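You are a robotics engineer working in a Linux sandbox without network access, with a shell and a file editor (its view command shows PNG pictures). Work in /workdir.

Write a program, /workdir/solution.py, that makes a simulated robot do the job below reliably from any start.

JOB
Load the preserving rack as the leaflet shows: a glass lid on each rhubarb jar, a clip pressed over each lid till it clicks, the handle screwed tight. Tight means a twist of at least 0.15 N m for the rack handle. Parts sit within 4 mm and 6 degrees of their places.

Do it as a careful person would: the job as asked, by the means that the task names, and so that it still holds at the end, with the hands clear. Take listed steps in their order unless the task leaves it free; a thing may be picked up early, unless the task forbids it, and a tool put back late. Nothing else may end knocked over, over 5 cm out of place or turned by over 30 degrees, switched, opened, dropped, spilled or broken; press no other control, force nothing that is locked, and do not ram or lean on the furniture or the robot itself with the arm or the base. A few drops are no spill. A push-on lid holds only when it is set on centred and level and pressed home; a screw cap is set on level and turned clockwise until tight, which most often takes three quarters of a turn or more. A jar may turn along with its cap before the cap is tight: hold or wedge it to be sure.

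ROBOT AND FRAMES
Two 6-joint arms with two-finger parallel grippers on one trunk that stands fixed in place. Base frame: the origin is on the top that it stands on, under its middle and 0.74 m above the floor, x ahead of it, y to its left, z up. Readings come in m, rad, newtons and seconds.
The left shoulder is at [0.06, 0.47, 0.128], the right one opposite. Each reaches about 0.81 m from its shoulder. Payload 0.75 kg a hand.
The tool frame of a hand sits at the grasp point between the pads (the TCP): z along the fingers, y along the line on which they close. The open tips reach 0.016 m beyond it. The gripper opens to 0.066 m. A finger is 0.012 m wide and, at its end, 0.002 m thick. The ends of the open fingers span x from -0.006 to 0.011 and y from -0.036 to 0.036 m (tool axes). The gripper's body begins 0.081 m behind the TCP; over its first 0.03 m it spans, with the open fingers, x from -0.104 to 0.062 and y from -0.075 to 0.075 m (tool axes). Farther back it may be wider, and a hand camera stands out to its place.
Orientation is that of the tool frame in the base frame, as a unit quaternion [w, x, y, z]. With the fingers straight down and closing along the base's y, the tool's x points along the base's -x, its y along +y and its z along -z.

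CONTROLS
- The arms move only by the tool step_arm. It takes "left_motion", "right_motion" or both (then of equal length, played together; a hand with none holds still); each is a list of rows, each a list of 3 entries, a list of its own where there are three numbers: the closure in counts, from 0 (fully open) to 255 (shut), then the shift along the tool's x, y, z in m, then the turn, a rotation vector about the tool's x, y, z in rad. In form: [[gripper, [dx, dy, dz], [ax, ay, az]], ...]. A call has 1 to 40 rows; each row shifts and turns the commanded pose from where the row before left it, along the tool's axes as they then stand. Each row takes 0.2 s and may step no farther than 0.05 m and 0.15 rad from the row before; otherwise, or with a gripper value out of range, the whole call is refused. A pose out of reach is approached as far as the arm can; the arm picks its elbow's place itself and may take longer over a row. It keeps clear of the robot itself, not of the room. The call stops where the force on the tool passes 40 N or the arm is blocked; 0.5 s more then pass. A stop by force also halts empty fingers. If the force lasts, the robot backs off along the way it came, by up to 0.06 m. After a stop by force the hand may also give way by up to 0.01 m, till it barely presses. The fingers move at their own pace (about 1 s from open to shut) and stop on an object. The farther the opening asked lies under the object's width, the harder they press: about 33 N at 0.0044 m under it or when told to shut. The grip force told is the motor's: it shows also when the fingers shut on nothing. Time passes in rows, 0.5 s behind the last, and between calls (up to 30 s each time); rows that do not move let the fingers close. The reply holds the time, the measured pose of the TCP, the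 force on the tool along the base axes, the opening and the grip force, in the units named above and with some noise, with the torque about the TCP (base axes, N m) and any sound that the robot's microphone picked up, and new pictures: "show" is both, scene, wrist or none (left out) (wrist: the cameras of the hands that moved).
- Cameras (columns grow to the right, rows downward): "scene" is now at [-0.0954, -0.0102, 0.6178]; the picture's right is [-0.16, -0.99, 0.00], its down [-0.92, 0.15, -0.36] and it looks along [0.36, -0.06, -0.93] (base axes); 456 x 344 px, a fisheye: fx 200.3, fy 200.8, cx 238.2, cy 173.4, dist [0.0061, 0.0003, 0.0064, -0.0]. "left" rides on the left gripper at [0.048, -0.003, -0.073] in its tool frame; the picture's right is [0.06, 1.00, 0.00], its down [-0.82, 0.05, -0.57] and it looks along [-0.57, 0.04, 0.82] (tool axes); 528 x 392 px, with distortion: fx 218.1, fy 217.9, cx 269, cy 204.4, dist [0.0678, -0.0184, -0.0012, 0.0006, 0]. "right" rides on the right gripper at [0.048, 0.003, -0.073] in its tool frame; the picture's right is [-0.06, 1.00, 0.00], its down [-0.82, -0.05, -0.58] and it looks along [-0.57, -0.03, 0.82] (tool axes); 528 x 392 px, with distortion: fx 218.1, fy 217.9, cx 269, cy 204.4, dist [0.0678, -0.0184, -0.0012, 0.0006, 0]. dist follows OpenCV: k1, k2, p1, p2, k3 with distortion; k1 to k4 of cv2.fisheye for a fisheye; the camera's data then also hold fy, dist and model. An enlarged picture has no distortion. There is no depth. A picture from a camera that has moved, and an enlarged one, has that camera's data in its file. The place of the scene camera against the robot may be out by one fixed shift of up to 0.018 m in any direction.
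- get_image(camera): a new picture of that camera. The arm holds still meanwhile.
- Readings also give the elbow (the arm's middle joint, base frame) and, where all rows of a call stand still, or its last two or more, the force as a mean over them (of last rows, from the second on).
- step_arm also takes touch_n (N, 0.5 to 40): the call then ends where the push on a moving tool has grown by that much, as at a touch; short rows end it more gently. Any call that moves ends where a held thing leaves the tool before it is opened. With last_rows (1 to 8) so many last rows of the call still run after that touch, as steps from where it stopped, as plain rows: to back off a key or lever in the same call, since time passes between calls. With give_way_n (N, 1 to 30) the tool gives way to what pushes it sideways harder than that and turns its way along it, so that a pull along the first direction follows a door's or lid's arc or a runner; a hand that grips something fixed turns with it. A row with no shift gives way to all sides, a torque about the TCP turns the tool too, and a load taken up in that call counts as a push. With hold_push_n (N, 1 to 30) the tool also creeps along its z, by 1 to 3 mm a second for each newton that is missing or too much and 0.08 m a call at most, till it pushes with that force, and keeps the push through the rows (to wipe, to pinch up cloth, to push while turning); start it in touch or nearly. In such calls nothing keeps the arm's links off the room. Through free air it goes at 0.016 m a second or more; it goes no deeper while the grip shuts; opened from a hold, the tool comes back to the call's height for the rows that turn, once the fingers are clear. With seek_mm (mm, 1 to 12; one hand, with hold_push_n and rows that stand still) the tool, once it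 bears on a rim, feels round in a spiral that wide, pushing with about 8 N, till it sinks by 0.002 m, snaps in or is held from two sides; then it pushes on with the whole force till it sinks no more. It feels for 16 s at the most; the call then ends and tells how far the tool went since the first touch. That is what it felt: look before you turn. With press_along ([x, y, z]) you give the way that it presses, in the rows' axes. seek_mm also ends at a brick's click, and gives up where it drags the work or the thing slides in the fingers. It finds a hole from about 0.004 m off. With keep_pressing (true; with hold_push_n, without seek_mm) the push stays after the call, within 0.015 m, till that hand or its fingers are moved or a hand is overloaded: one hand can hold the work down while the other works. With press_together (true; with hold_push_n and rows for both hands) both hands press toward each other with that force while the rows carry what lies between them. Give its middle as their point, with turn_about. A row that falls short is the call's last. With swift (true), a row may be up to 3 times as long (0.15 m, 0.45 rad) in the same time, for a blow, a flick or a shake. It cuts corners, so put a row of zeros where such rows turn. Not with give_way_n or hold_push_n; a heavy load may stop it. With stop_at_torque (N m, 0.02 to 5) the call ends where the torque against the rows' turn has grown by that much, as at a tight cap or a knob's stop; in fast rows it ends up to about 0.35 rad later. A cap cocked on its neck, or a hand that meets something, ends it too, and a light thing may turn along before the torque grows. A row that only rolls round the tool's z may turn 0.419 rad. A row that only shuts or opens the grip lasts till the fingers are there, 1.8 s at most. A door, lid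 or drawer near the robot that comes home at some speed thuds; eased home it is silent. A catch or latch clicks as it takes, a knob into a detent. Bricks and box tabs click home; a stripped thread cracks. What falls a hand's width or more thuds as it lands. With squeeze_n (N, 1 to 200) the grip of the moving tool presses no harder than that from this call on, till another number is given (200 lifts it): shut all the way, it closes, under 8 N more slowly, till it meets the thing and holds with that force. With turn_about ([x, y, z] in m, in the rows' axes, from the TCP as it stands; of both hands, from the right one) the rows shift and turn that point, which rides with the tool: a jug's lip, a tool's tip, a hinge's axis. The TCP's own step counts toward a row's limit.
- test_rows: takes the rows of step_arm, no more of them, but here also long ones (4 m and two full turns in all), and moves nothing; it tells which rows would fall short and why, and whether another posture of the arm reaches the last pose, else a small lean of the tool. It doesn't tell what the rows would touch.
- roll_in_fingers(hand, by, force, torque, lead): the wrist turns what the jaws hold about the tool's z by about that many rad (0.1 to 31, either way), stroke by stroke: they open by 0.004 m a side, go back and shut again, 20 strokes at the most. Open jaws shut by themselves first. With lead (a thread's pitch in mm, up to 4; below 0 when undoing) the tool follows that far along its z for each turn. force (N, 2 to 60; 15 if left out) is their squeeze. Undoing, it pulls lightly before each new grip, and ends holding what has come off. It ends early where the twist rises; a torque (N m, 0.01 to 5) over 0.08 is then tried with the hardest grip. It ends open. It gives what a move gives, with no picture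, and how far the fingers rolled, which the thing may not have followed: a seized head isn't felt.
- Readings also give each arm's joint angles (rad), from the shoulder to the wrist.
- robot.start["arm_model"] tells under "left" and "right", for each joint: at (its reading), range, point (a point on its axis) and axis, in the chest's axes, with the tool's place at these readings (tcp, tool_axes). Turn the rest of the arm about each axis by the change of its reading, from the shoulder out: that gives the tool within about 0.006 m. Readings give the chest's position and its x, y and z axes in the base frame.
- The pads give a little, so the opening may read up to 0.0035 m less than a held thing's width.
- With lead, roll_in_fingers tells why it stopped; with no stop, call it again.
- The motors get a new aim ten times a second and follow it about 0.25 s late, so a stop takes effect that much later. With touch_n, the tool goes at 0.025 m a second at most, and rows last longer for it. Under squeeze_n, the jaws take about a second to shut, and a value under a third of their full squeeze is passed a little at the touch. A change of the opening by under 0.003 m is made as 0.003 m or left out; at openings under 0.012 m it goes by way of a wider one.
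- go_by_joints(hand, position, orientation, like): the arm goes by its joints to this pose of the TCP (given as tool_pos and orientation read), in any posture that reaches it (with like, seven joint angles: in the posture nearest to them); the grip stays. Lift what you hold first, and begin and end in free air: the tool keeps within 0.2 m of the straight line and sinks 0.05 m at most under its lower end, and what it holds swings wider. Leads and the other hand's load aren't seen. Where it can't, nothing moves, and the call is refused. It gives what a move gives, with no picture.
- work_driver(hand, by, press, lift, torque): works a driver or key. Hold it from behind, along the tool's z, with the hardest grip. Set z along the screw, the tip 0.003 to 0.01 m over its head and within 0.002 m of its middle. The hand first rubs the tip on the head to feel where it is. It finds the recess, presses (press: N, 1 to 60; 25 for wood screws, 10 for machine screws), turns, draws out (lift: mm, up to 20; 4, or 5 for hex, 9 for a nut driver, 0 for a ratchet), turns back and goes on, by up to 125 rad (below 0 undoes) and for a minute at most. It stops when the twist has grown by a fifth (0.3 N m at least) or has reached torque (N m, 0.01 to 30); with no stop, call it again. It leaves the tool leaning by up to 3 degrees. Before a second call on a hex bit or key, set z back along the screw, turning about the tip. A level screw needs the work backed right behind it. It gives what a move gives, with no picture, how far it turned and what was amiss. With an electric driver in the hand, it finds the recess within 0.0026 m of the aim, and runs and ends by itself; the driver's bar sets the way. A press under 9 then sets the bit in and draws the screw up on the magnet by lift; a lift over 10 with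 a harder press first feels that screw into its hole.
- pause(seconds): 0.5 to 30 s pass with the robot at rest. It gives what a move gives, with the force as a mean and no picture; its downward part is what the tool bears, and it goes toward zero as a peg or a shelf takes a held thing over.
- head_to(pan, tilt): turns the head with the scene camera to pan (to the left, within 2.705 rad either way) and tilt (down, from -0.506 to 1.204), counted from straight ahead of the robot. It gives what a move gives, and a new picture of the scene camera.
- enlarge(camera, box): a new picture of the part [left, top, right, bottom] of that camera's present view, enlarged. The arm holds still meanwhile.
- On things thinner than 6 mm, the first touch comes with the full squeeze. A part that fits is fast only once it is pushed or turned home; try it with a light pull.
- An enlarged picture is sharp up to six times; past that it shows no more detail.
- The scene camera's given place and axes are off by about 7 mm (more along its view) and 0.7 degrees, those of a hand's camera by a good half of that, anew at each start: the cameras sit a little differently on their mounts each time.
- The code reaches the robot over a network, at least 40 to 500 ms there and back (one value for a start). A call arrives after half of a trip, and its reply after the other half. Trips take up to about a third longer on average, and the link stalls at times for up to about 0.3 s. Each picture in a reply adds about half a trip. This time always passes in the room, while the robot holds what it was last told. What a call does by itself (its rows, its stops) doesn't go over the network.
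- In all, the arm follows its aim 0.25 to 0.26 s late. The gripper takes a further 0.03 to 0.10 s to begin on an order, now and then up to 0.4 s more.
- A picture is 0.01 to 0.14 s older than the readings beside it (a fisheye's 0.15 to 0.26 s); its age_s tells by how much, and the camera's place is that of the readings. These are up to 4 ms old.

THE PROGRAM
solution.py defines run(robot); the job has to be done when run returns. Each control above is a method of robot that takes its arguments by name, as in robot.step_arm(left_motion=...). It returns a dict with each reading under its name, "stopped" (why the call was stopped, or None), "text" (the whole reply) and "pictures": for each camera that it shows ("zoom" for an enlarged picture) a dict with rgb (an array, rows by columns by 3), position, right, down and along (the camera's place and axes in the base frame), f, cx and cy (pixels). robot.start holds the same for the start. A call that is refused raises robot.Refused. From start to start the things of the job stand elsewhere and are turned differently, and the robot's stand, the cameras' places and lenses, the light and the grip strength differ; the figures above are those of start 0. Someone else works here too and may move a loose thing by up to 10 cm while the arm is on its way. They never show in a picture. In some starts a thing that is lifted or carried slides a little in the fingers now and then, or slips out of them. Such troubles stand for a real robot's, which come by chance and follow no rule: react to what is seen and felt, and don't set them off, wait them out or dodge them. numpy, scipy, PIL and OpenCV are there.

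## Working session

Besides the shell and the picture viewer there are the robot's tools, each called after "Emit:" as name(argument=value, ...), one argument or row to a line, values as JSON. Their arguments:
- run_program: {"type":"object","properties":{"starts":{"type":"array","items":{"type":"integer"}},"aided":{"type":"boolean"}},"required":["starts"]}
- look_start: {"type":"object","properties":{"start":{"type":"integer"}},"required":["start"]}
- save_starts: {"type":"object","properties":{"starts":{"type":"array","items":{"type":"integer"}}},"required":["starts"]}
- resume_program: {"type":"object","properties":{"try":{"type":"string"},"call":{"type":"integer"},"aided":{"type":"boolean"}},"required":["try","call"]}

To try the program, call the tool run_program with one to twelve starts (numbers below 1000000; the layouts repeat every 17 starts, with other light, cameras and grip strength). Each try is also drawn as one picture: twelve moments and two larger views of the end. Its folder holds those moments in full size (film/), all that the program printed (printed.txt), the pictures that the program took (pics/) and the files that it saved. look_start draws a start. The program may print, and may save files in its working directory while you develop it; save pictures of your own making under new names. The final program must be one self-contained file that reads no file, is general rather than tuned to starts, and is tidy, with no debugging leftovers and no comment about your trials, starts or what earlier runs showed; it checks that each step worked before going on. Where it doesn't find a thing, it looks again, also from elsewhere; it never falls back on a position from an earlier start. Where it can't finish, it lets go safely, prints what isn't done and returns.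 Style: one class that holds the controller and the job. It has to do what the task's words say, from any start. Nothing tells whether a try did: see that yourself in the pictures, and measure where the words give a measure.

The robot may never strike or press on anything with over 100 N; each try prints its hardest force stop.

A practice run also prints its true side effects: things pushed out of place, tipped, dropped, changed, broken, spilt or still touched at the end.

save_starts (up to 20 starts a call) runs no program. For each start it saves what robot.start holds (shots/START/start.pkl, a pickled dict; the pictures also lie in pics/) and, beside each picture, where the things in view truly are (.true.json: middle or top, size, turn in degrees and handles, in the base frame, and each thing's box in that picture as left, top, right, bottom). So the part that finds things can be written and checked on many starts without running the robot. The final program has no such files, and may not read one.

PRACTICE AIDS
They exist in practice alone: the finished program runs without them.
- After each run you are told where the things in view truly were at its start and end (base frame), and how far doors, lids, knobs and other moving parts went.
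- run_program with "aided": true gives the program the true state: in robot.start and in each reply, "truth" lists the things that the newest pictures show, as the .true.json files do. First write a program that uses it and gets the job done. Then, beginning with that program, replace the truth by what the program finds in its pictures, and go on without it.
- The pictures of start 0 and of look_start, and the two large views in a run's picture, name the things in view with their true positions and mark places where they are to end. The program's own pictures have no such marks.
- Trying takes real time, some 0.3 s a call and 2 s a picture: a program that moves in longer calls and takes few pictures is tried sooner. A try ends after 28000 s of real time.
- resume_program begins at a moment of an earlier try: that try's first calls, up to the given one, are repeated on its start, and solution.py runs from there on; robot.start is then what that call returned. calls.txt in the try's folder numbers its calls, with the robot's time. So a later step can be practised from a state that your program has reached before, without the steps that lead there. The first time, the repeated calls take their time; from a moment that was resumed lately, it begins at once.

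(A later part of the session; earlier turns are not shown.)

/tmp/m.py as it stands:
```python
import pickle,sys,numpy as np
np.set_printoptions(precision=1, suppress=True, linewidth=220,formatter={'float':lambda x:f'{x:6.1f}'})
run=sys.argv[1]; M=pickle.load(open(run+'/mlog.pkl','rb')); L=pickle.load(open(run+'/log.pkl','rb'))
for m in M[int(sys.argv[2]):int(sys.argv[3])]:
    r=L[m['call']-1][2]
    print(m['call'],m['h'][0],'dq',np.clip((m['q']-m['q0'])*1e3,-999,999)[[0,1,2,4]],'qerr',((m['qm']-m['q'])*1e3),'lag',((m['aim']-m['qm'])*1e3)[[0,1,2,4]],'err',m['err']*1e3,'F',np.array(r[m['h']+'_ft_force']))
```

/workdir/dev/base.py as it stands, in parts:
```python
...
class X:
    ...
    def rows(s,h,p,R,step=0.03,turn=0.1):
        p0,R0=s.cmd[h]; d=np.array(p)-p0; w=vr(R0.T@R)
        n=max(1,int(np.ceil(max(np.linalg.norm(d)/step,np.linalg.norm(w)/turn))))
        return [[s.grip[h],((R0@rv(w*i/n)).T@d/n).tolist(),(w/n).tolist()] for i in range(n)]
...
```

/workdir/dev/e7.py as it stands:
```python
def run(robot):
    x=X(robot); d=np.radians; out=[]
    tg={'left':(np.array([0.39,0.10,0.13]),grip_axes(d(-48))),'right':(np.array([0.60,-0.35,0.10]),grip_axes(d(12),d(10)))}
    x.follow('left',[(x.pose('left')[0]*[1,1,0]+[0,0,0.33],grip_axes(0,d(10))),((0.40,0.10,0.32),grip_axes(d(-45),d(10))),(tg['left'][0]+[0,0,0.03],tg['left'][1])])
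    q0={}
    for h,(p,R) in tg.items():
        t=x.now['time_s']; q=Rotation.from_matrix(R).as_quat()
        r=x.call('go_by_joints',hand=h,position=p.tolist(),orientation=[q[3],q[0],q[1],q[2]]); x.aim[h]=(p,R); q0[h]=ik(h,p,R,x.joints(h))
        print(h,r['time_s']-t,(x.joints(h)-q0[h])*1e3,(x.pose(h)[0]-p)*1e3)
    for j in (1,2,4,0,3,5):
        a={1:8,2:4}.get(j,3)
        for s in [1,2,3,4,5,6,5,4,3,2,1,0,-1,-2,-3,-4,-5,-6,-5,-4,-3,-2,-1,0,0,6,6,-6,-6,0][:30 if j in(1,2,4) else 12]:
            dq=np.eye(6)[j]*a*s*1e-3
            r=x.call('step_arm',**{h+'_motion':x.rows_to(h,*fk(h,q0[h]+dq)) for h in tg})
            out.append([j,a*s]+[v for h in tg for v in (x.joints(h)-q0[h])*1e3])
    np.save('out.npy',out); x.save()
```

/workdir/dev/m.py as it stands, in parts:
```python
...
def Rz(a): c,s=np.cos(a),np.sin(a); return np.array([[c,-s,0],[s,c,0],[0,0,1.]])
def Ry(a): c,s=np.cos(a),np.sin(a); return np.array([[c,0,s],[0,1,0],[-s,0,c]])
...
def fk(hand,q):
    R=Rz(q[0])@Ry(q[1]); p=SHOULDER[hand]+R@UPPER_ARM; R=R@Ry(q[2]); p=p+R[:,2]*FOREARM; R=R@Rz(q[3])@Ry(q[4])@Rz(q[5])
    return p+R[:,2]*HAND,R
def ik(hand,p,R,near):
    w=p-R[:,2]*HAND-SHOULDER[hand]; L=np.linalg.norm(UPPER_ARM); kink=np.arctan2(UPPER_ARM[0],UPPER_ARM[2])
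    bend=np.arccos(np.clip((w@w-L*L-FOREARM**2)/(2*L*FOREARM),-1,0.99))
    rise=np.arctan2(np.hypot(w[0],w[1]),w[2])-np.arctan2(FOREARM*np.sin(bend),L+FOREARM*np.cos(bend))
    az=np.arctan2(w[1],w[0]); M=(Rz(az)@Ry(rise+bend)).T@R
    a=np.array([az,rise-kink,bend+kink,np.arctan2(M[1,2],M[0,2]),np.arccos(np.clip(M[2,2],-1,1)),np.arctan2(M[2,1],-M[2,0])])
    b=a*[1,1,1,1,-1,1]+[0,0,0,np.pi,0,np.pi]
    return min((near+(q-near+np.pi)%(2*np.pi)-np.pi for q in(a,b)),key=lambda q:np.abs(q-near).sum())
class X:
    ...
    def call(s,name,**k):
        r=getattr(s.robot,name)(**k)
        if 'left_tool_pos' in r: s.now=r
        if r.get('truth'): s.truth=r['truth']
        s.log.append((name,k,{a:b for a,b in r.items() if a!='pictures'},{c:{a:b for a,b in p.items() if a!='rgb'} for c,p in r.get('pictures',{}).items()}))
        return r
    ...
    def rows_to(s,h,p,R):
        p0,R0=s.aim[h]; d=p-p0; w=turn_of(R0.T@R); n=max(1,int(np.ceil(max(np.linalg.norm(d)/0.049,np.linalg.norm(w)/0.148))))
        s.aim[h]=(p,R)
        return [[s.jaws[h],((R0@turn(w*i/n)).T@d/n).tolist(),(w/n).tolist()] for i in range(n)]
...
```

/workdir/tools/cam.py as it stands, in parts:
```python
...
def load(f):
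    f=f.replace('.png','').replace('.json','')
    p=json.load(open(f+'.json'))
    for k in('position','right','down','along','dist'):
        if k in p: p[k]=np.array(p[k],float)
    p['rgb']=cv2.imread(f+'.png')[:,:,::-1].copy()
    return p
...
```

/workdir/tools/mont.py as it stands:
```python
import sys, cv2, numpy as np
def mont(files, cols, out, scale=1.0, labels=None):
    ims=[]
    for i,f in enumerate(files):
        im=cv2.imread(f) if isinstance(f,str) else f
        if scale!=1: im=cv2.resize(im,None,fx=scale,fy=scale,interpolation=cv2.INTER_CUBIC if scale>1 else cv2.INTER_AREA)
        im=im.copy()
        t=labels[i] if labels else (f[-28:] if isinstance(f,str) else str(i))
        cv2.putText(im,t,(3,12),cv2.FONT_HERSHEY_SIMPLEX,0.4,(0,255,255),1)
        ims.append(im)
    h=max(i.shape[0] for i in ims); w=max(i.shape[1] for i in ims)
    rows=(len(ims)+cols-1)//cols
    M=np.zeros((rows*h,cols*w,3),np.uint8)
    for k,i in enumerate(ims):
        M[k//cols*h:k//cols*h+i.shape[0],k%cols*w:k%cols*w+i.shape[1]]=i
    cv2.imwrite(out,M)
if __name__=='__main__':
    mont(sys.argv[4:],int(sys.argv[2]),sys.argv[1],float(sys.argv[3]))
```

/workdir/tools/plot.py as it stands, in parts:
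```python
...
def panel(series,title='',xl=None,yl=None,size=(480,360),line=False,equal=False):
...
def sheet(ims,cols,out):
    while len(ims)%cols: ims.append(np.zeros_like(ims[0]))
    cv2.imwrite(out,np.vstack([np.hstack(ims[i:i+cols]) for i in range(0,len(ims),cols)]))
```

Emit:
run_program(
  starts=[3,28],
  aided=true,
)

```text
start 3: the program crashed; ended at 31 s after 31 calls; force stops 0; side effects: none; picture: runs/012_start3/film.png
truly, at the start (base frame, m): preserving rack middle [0.374, 0.111, 0.014], turned 60.0 degrees; rhubarb jar middle [0.159, -0.107, 0.047], turned 48.0 degrees; glass lid middle [0.582, 0.156, 0.018], turned 39.0 degrees; rhubarb jar middle [0.249, -0.06, 0.047], turned 16.0 degrees; glass lid middle [0.647, 0.222, 0.018], turned 39.0 degrees; rhubarb jar middle [0.207, -0.214, 0.047], turned 61.0 degrees; glass lid middle [0.522, 0.23, 0.018], turned 39.0 degrees; rhubarb jar middle [0.302, -0.157, 0.047], turned 28.0 degrees; glass lid middle [0.587, 0.296, 0.018], turned 39.0 degrees; spring clip middle [0.746, 0.263, 0.029], turned 43.0 degrees; spring clip middle [0.707, 0.311, 0.029], turned 34.0 degrees; spring clip middle [0.668, 0.36, 0.029], turned 41.0 degrees; spring clip middle [0.629, 0.408, 0.029], turned 36.0 degrees; rack handle middle [0.052, -0.129, 0.08], turned 36.0 degrees; preserving rack leaflet middle [0.257, 0.342, 0.133], turned 37.0 degrees; lid board middle [0.606, 0.285, 0.005], turned 39.0 degrees
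truly, at the end (base frame, m): preserving rack middle [0.374, 0.111, 0.014], turned 60.0 degrees; rhubarb jar middle [0.159, -0.107, 0.047], turned 48.0 degrees; glass lid middle [0.582, 0.156, 0.018], turned 39.0 degrees; rhubarb jar middle [0.249, -0.06, 0.047], turned 16.0 degrees; glass lid middle [0.647, 0.222, 0.018], turned 39.0 degrees; rhubarb jar middle [0.207, -0.214, 0.047], turned 61.0 degrees; glass lid middle [0.522, 0.23, 0.018], turned 39.0 degrees; rhubarb jar middle [0.302, -0.157, 0.047], turned 28.0 degrees; glass lid middle [0.587, 0.296, 0.018], turned 39.0 degrees; spring clip middle [0.746, 0.263, 0.029], turned 43.0 degrees; spring clip middle [0.707, 0.311, 0.029], turned 34.0 degrees; spring clip middle [0.668, 0.36, 0.029], turned 41.0 degrees; spring clip middle [0.629, 0.408, 0.029], turned 36.0 degrees; rack handle middle [0.052, -0.129, 0.08], turned 36.0 degrees; preserving rack leaflet middle [0.257, 0.342, 0.133], turned 37.0 degrees; lid board middle [0.606, 0.285, 0.005], turned 39.0 degrees
left 1.0 [-3.5211  5.0606 -0.2448  2.      3.5916 -0.2791] [-1.6 -0.7 -2.7]
right 1.5999999999999996 [-1.2862  6.1312 16.7399  1.7988  5.0603 -3.2559] [-5.3 -1.8 -8.9]
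Traceback (most recent call last):
  File "solution.py", line 125, in run
    r=x.call('step_arm',**{h+'_motion':x.rows_to(h,*fk(h,q0[h]+dq)) for h in tg})
  File "solution.py", line 35, in call
    r=getattr(s.robot,name)(**k)
Refused: give rows for one hand, or as many for the one as for the other

start 28: the program crashed; ended at 29 s after 31 calls; force stops 0; side effects: none; picture: runs/012_start28/film.png
truly, at the start (base frame, m): preserving rack middle [0.354, 0.132, 0.014], turned 37.0 degrees; rhubarb jar middle [0.17, -0.12, 0.047], turned 52.0 degrees; glass lid middle [0.617, 0.137, 0.018], turned 44.0 degrees; rhubarb jar middle [0.256, -0.067, 0.047], turned 20.0 degrees; glass lid middle [0.676, 0.208, 0.018], turned 44.0 degrees; rhubarb jar middle [0.225, -0.224, 0.047], turned 65.0 degrees; glass lid middle [0.551, 0.206, 0.018], turned 44.0 degrees; rhubarb jar middle [0.315, -0.161, 0.047], turned 32.0 degrees; glass lid middle [0.611, 0.276, 0.018], turned 44.0 degrees; spring clip middle [0.772, 0.257, 0.029], turned 48.0 degrees; spring clip middle [0.729, 0.302, 0.029], turned 39.0 degrees; spring clip middle [0.686, 0.347, 0.029], turned 46.0 degrees; spring clip middle [0.644, 0.392, 0.029], turned 41.0 degrees; rack handle middle [0.064, -0.149, 0.08], turned 40.0 degrees; preserving rack leaflet middle [0.196, 0.294, 0.133], turned 40.0 degrees; lid board middle [0.631, 0.267, 0.005], turned 44.0 degrees
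truly, at the end (base frame, m): preserving rack middle [0.354, 0.132, 0.014], turned 37.0 degrees; rhubarb jar middle [0.17, -0.12, 0.047], turned 52.0 degrees; rhubarb jar middle [0.256, -0.067, 0.047], turned 20.0 degrees; rhubarb jar middle [0.225, -0.224, 0.047], turned 65.0 degrees; glass lid middle [0.551, 0.206, 0.018], turned 44.0 degrees; rhubarb jar middle [0.315, -0.161, 0.047], turned 32.0 degrees; glass lid middle [0.611, 0.276, 0.018], turned 44.0 degrees; spring clip middle [0.772, 0.257, 0.029], turned 48.0 degrees; spring clip middle [0.729, 0.302, 0.029], turned 39.0 degrees; spring clip middle [0.686, 0.347, 0.029], turned 46.0 degrees; spring clip middle [0.644, 0.392, 0.029], turned 41.0 degrees; rack handle middle [0.064, -0.149, 0.08], turned 40.0 degrees; preserving rack leaflet middle [0.196, 0.294, 0.133], turned 40.0 degrees; lid board middle [0.631, 0.267, 0.005], turned 44.0 degrees; jar board middle [0.199, -0.154, 0.025], turned 40.0 degrees
left 0.9000000000000004 [-3.5211  7.0606 -2.2448  7.      5.5916 -2.2791] [-0.4  0.4 -3.4]
right 1.5 [-1.2862  2.1312 16.7399 -1.2012  5.0603 -1.2559] [-4.6 -2.1 -6.8]
Traceback (most recent call last):
  File "solution.py", line 125, in run
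    r=x.call('step_arm',**{h+'_motion':x.rows_to(h,*fk(h,q0[h]+dq)) for h in tg})
  File "solution.py", line 35, in call
    r=getattr(s.robot,name)(**k)
Refused: give rows for one hand, or as many for the one as for the other
```

```bash
cd /workdir; cat > /tmp/p.py <<'E'
import sys; sys.path.insert(0,'tools')
from plot import *
ims=[]
for s in(3,28):
    D=np.load(f'runs/012_start{s}/out.npy'); t=np.arange(len(D))
    for o,h in((2,'left'),(8,'right')):
        ims.append(panel([(t,D[:,o+1]),(t,D[:,o+2]),(t,D[:,o+4]),(t,D[:,o]),(t,D[:,o+3]),(t,D[:,o+5]),(t,D[:,1])],f'{s} {h}: blue shoulder, red elbow, green pitch, orange waist, black cmd',line=True,size=(950,520)))
sheet(ims,2,'view/a.png')
E
python3 /tmp/p.py
```

```text
Traceback (most recent call last):
  File "/tmp/p.py", line 5, in <module>
    D=np.load(f'runs/012_start{s}/out.npy'); t=np.arange(len(D))
FileNotFoundError: [Errno 2] No such file or directory: 'runs/012_start3/out.npy'
```

View /workdir/view/a.png

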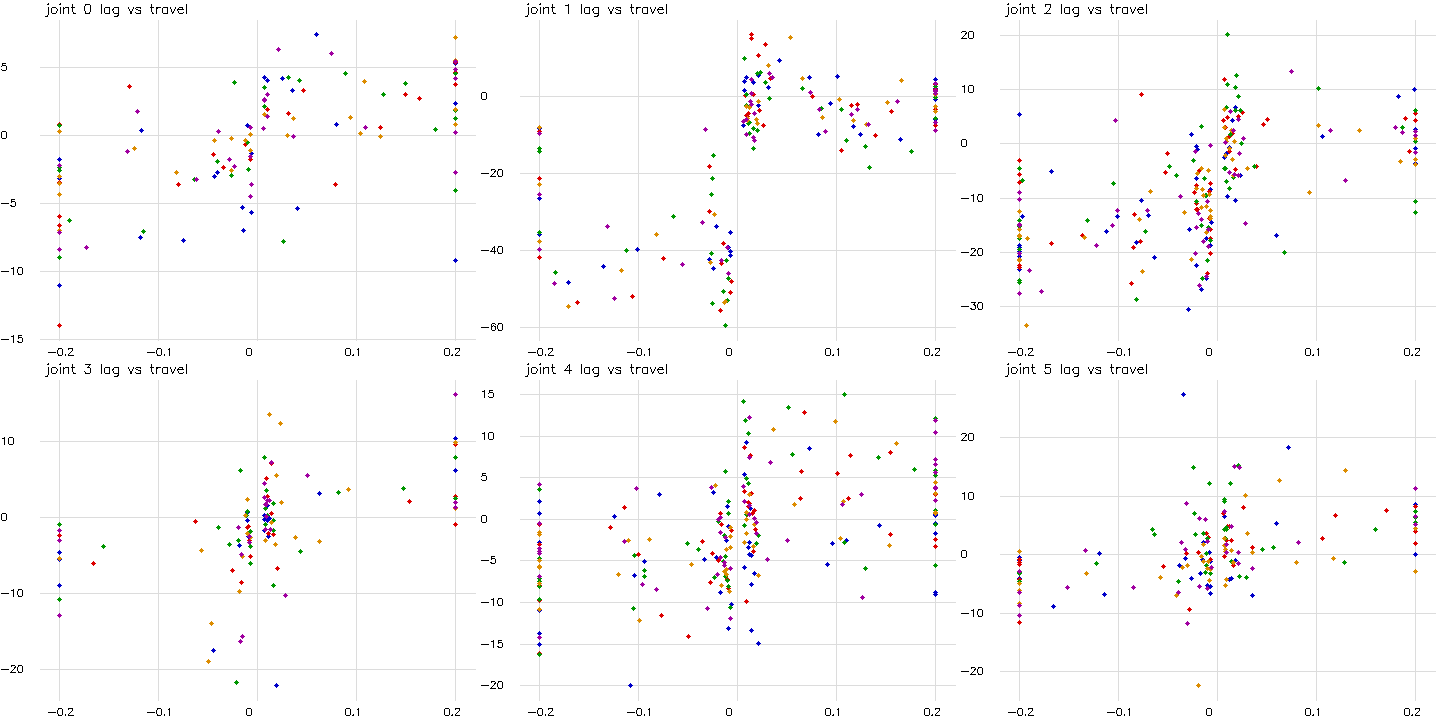

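```bash
cd /workdir; python3 - <<'E'
s=open('dev/e7.py').read()
s=s.replace("r=x.call('step_arm',**{h+'_motion':x.rows_to(h,*fk(h,q0[h]+dq)) for h in tg})","rows={h:x.rows_to(h,*fk(h,q0[h]+dq)) for h in tg}; n=max(map(len,rows.values())); r=x.call('step_arm',**{h+'_motion':(rows[h]+[[0,[0,0,0],[0,0,0]]]*3)[:n] for h in tg})")
open('dev/e7.py','w').write(s)
E
cat dev/m.py dev/e7.py > solution.py; sed -i 's/for s in(3,28)/for s in(3,)/; s/012_/013_/; s/size=(950,520)/size=(1700,520)/; s/sheet(ims,2/sheet(ims,1/' /tmp/p.py
```

```text
(no output)
```

Emit:
run_program(
  starts=[3],
  aided=true,
)

```text
start 3: the program ran to its end; ended at 115 s after 129 calls; force stops 0; side effects: none; picture: runs/013_start3/film.png
truly, at the start (base frame, m): preserving rack middle [0.374, 0.111, 0.014], turned 60.0 degrees; rhubarb jar middle [0.159, -0.107, 0.047], turned 48.0 degrees; glass lid middle [0.582, 0.156, 0.018], turned 39.0 degrees; rhubarb jar middle [0.249, -0.06, 0.047], turned 16.0 degrees; glass lid middle [0.647, 0.222, 0.018], turned 39.0 degrees; rhubarb jar middle [0.207, -0.214, 0.047], turned 61.0 degrees; glass lid middle [0.522, 0.23, 0.018], turned 39.0 degrees; rhubarb jar middle [0.302, -0.157, 0.047], turned 28.0 degrees; glass lid middle [0.587, 0.296, 0.018], turned 39.0 degrees; spring clip middle [0.746, 0.263, 0.029], turned 43.0 degrees; spring clip middle [0.707, 0.311, 0.029], turned 34.0 degrees; spring clip middle [0.668, 0.36, 0.029], turned 41.0 degrees; spring clip middle [0.629, 0.408, 0.029], turned 36.0 degrees; rack handle middle [0.052, -0.129, 0.08], turned 36.0 degrees; preserving rack leaflet middle [0.257, 0.342, 0.133], turned 37.0 degrees; lid board middle [0.606, 0.285, 0.005], turned 39.0 degrees
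truly, at the end (base frame, m): preserving rack middle [0.374, 0.111, 0.014], turned 60.0 degrees; rhubarb jar middle [0.159, -0.107, 0.047], turned 48.0 degrees; glass lid middle [0.582, 0.156, 0.018], turned 39.0 degrees; rhubarb jar middle [0.249, -0.06, 0.047], turned 16.0 degrees; glass lid middle [0.647, 0.222, 0.018], turned 39.0 degrees; rhubarb jar middle [0.207, -0.214, 0.047], turned 61.0 degrees; glass lid middle [0.522, 0.23, 0.018], turned 39.0 degrees; rhubarb jar middle [0.302, -0.157, 0.047], turned 28.0 degrees; glass lid middle [0.587, 0.296, 0.018], turned 39.0 degrees; spring clip middle [0.746, 0.263, 0.029], turned 43.0 degrees; spring clip middle [0.707, 0.311, 0.029], turned 34.0 degrees; spring clip middle [0.668, 0.36, 0.029], turned 41.0 degrees; spring clip middle [0.629, 0.408, 0.029], turned 36.0 degrees; rack handle middle [0.052, -0.129, 0.08], turned 36.0 degrees; preserving rack leaflet middle [0.257, 0.342, 0.133], turned 37.0 degrees; lid board middle [0.606, 0.285, 0.005], turned 39.0 degrees
left 1.0 [ -3.5211   9.0606 -10.2448   2.      12.5916  -2.2791] [-1.3 -1.4 -1.4]
right 1.5999999999999996 [-4.2862  7.1312 13.7399  3.7988 10.0603 -1.2559] [-5.  -2.7 -8.9]
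```

```bash
cd /workdir; python3 /tmp/p.py
```

```text
(no output)
```

View /workdir/view/a.png

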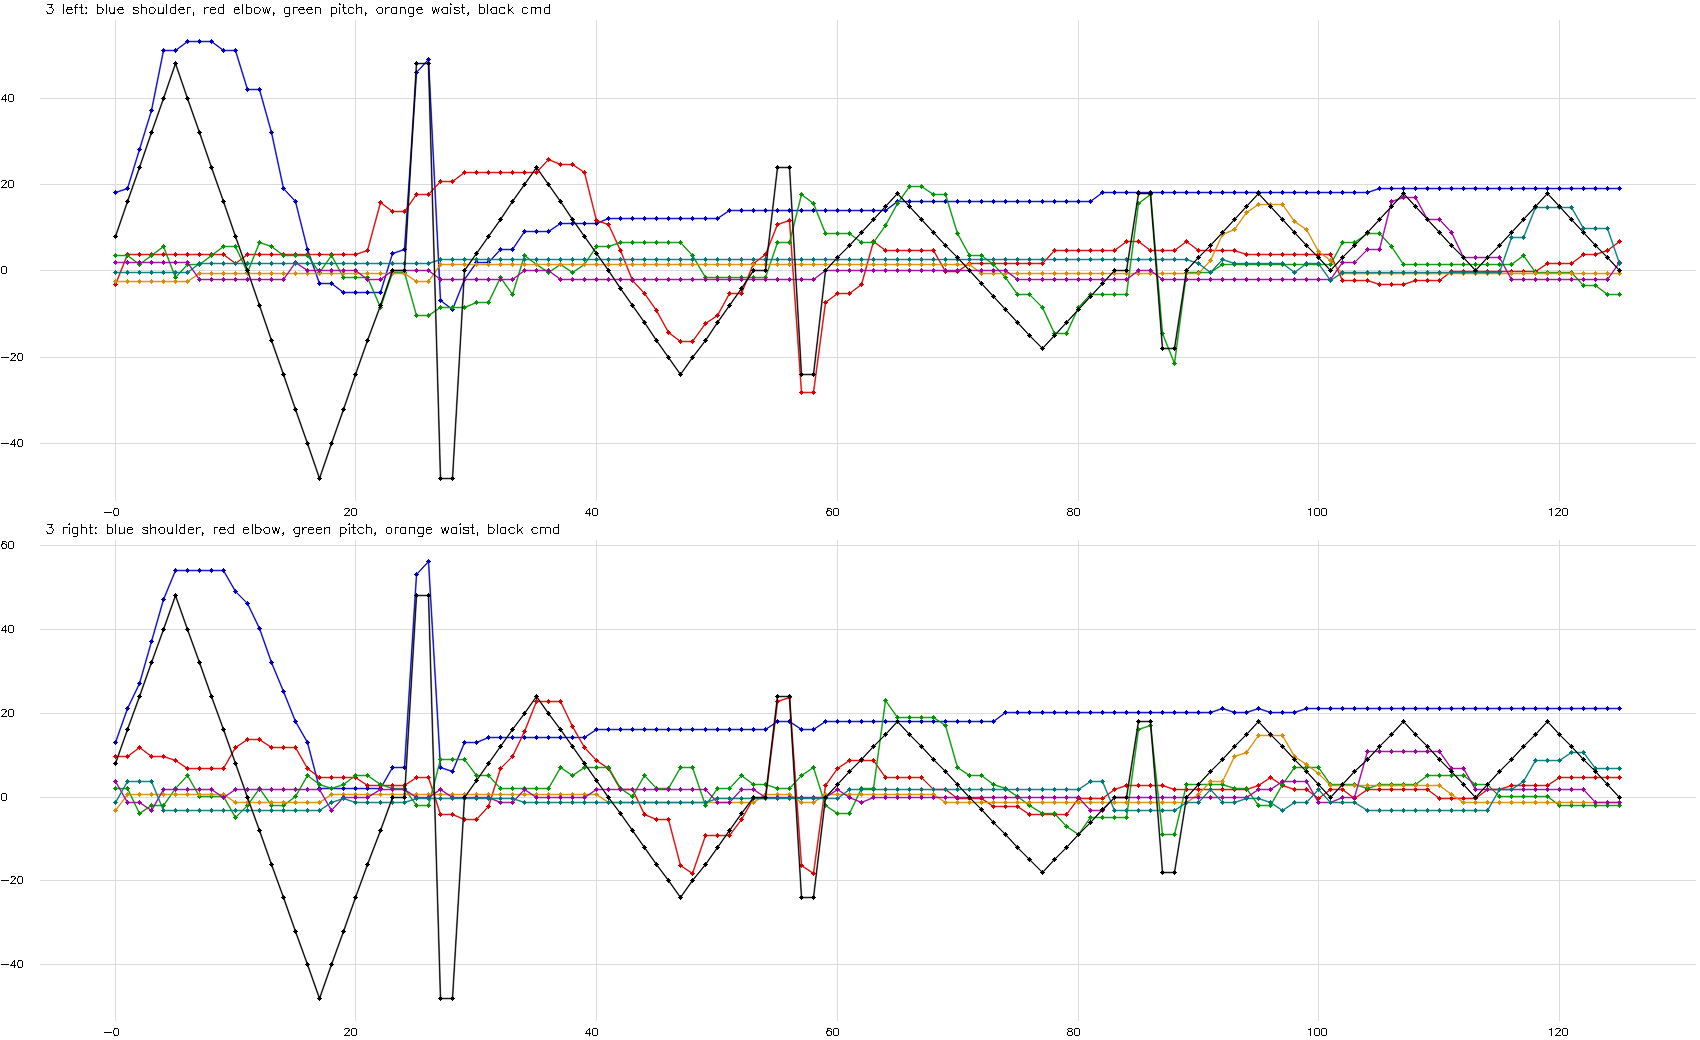

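```bash
cd /workdir; cat > /tmp/p2.py <<'E'
import sys,pickle; sys.path.insert(0,'tools')
from plot import *; from arm import *
L=pickle.load(open('runs/013_start3/log.pkl','rb')); D=np.load('runs/013_start3/out.npy'); L=L[-len(D):]
ims=[]; t=np.arange(len(D))
for h,p0,R0 in(('left',np.array([0.39,0.10,0.13]),Rz(np.radians(-48))@Ry(np.pi)),('right',np.array([0.60,-0.35,0.10]),Rz(np.radians(12))@Ry(np.pi-np.radians(10)))):
    q0=ik(h,p0,R0); E=[]
    for d,l in zip(D,L):
        p,R=fk(h,q0+np.eye(6)[int(d[0])]*d[1]*1e-3)[:2]; B=Rz(q0[0]).T
        E.append(np.r_[B@(l[2][h+'_tool_pos']-p),B@vr(q2R(l[2][h+'_orientation'])@R.T)]*1e3)
    E=np.array(E)
    ims.append(panel([(t,E[:,i]) for i in range(3)],h+' err mm: blue radial, red tangential, green z',line=True,size=(1700,330),yl=(-10,6)))
    ims.append(panel([(t,E[:,i]) for i in range(3,6)],h+' rot err mrad',line=True,size=(1700,200),yl=(-15,40)))
sheet(ims,1,'view/a.png')
E
python3 /tmp/p2.py
```

```text
(no output)
```

View /workdir/view/a.png

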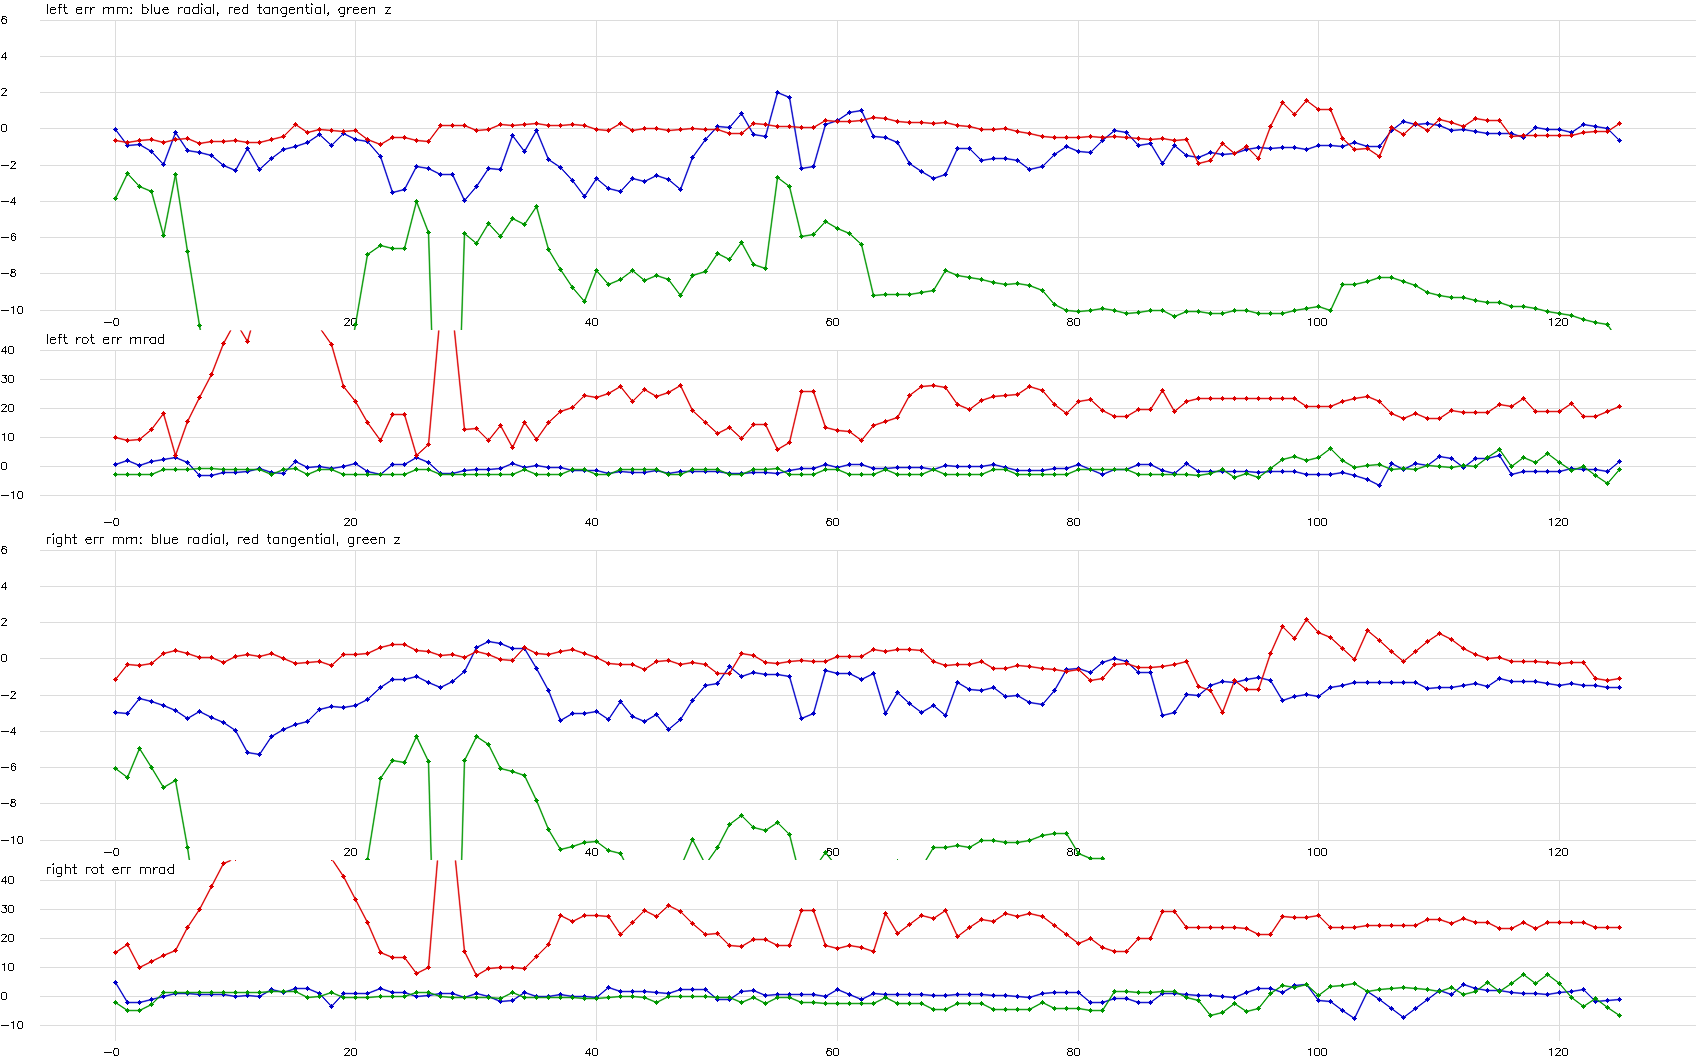

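```bash
cd /workdir; cat > tools/runs.py <<'E'
import pickle,glob,numpy as np,cv2,os
from cam import load
def shots(run):
    """pictures of a run with tag, last readings and truth"""
    L=pickle.load(open(run+'/log.pkl','rb')); out=[]; now=None; T={}
    for i,(name,k,r,pics) in enumerate(L):
        if 'left_tool_pos' in r: now=r
        for c in pics:
            f=f'{run}/pics/{i+1:03d}_{c}.png'
            if not os.path.exists(f): continue
            p=load(f); p.update(tag=k.get('tag',''),cam=k.get('camera',c),now=now,truth=r.get('truth'),file=f,zoom=c=='zoom'); out.append(p)
    return out
E
python3 - <<'E'
import sys; sys.path.insert(0,'tools')
from runs import *
rows=[]
for s in(3,4,10,28):
    S=shots(f'runs/011_start{s}'); r=[]
    for tag in('lid','half','shut'):
        p=[q for q in S if q['tag']==tag and not q['zoom']][0]
        c=p['rgb'][120:240,150:390,::-1].astype(np.float32)/255
        r.append(cv2.resize((c**0.55*255).astype(np.uint8),None,fx=2.6,fy=2.6,interpolation=cv2.INTER_CUBIC)); print(s,tag,p['now']['left_opening'])
    rows.append(np.hstack(r))
cv2.imwrite('view/a.png',np.vstack(rows))
print(S[5]['truth'][:3])
S=shots('runs/011_start10'); Z=[p['file'] for p in S if p['zoom']]; print(Z)
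os.system('python3 tools/mont.py view/b.png 3 1.2 '+' '.join(Z)+' runs/006_start28/pics/015_zoom.png')
E
```

```text
Traceback (most recent call last):
  File "<stdin>", line 7, in <module>
IndexError: list index out of range
```

View /workdir/view/a.png

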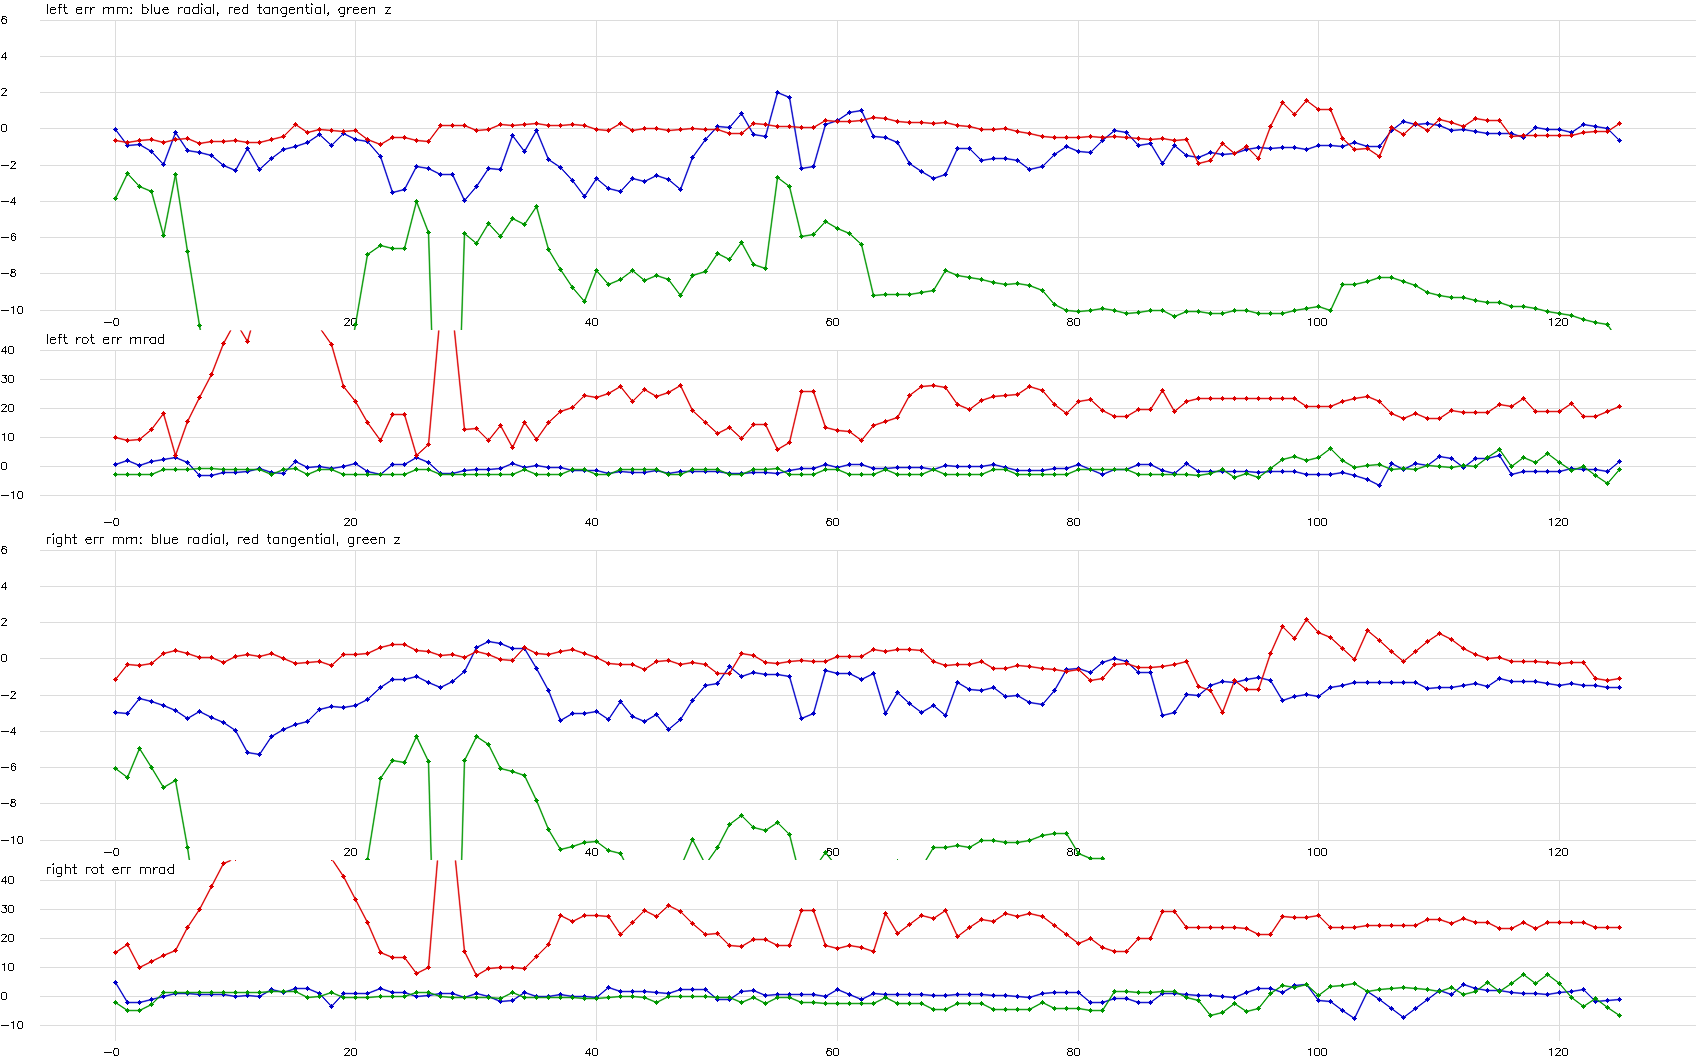

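View /workdir/view/b.png

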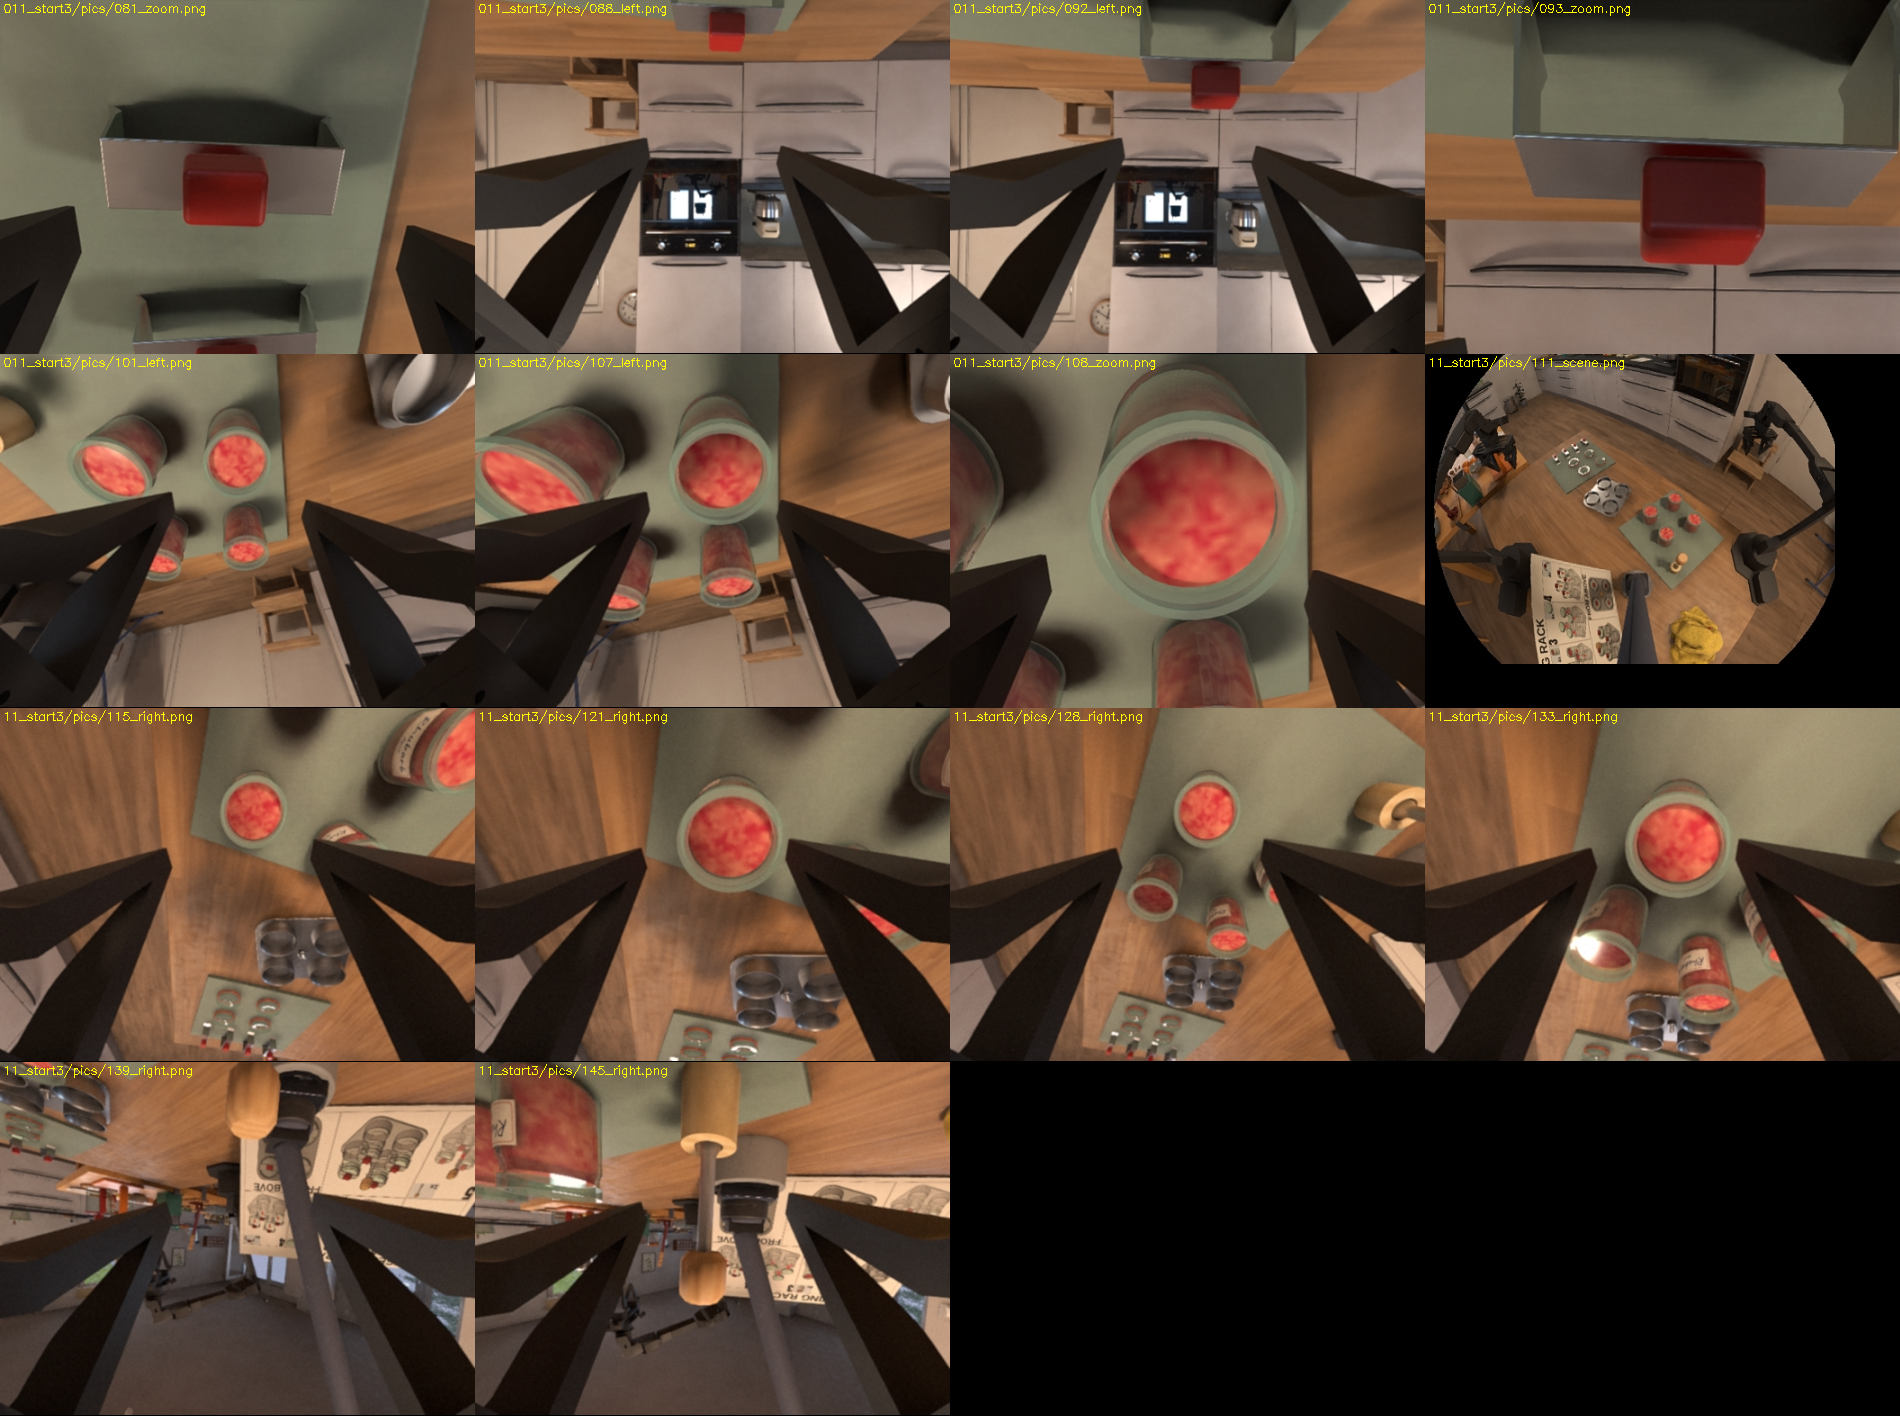

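```bash
cd /workdir; rm view/a.png view/b.png; cat > tools/runs.py <<'E'
import pickle,glob,numpy as np,cv2,os
from cam import load
def shots(run):
    """pictures of a run with tag, last readings and truth"""
    L=pickle.load(open(run+'/log.pkl','rb')); out=[]; now=None
    F=[f for f in sorted(glob.glob(run+'/pics/*.png'),key=lambda f:int(os.path.basename(f).split('_')[0]) if os.path.basename(f)[0].isdigit() else -1) if os.path.basename(f)[0].isdigit() and not os.path.basename(f).startswith('000_')]
    n=sum(len(l[3]) for l in L); F=F[len(F)-n:] if len(F)>n else F
    for i,(name,k,r,pics) in enumerate(L):
        if 'left_tool_pos' in r: now=r
        for c in pics:
            f=F.pop(0); p=load(f); p.update(tag=k.get('tag',''),cam=k.get('camera',c),now=now,truth=r.get('truth'),file=f,zoom=c=='zoom',call=i+1); out.append(p)
    return out
E
python3 - <<'E'
import sys; sys.path.insert(0,'tools')
from runs import *
rows=[]
for s in(3,4,10,28):
    S=shots(f'runs/011_start{s}'); r=[]
    for tag in('lid','half','shut'):
        p=[q for q in S if q['tag']==tag and not q['zoom']][0]
        c=p['rgb'][130:220,160:380,::-1].astype(np.float32)/255
        r.append(cv2.resize((c**0.55*255).astype(np.uint8),None,fx=2.6,fy=2.6,interpolation=cv2.INTER_CUBIC)); print(s,tag,p['now']['left_opening'],end='; ')
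    rows.append(np.hstack(r))
cv2.imwrite('view/a.png',np.vstack(rows))
print(S[5]['truth'][:2])
S=shots('runs/011_start10'); Z=[p['file'] for p in S if p['zoom']]; print(Z)
os.system('python3 tools/mont.py view/b.png 3 1.1 '+' '.join(Z)+' runs/006_start28/pics/015_zoom.png')
E
```

```text
3 lid 0.066; 3 half 0.0329; 3 shut 0.0; 4 lid 0.066; 4 half 0.033; 4 shut 0.0; 10 lid 0.066; 10 half 0.033; 10 shut 0.0; 28 lid 0.0659; 28 half 0.0329; 28 shut 0.0; [{'name': 'preserving rack', 'centre': [0.354, 0.132, 0.014], 'size': [0.166, 0.166, 0.027], 'yaw': 37.0, 'tilt': 0, 'foot_top_z': [0.0, 0.027]}, {'name': 'rhubarb jar', 'centre': [0.17, -0.12, 0.047], 'size': [0.056, 0.056, 0.075], 'yaw': 52.0, 'tilt': 0, 'foot_top_z': [0.009, 0.084]}]
['runs/011_start10/pics/060_zoom.png', 'runs/011_start10/pics/074_zoom.png', 'runs/011_start10/pics/088_zoom.png', 'runs/011_start10/pics/102_zoom.png', 'runs/011_start10/pics/117_zoom.png']
```

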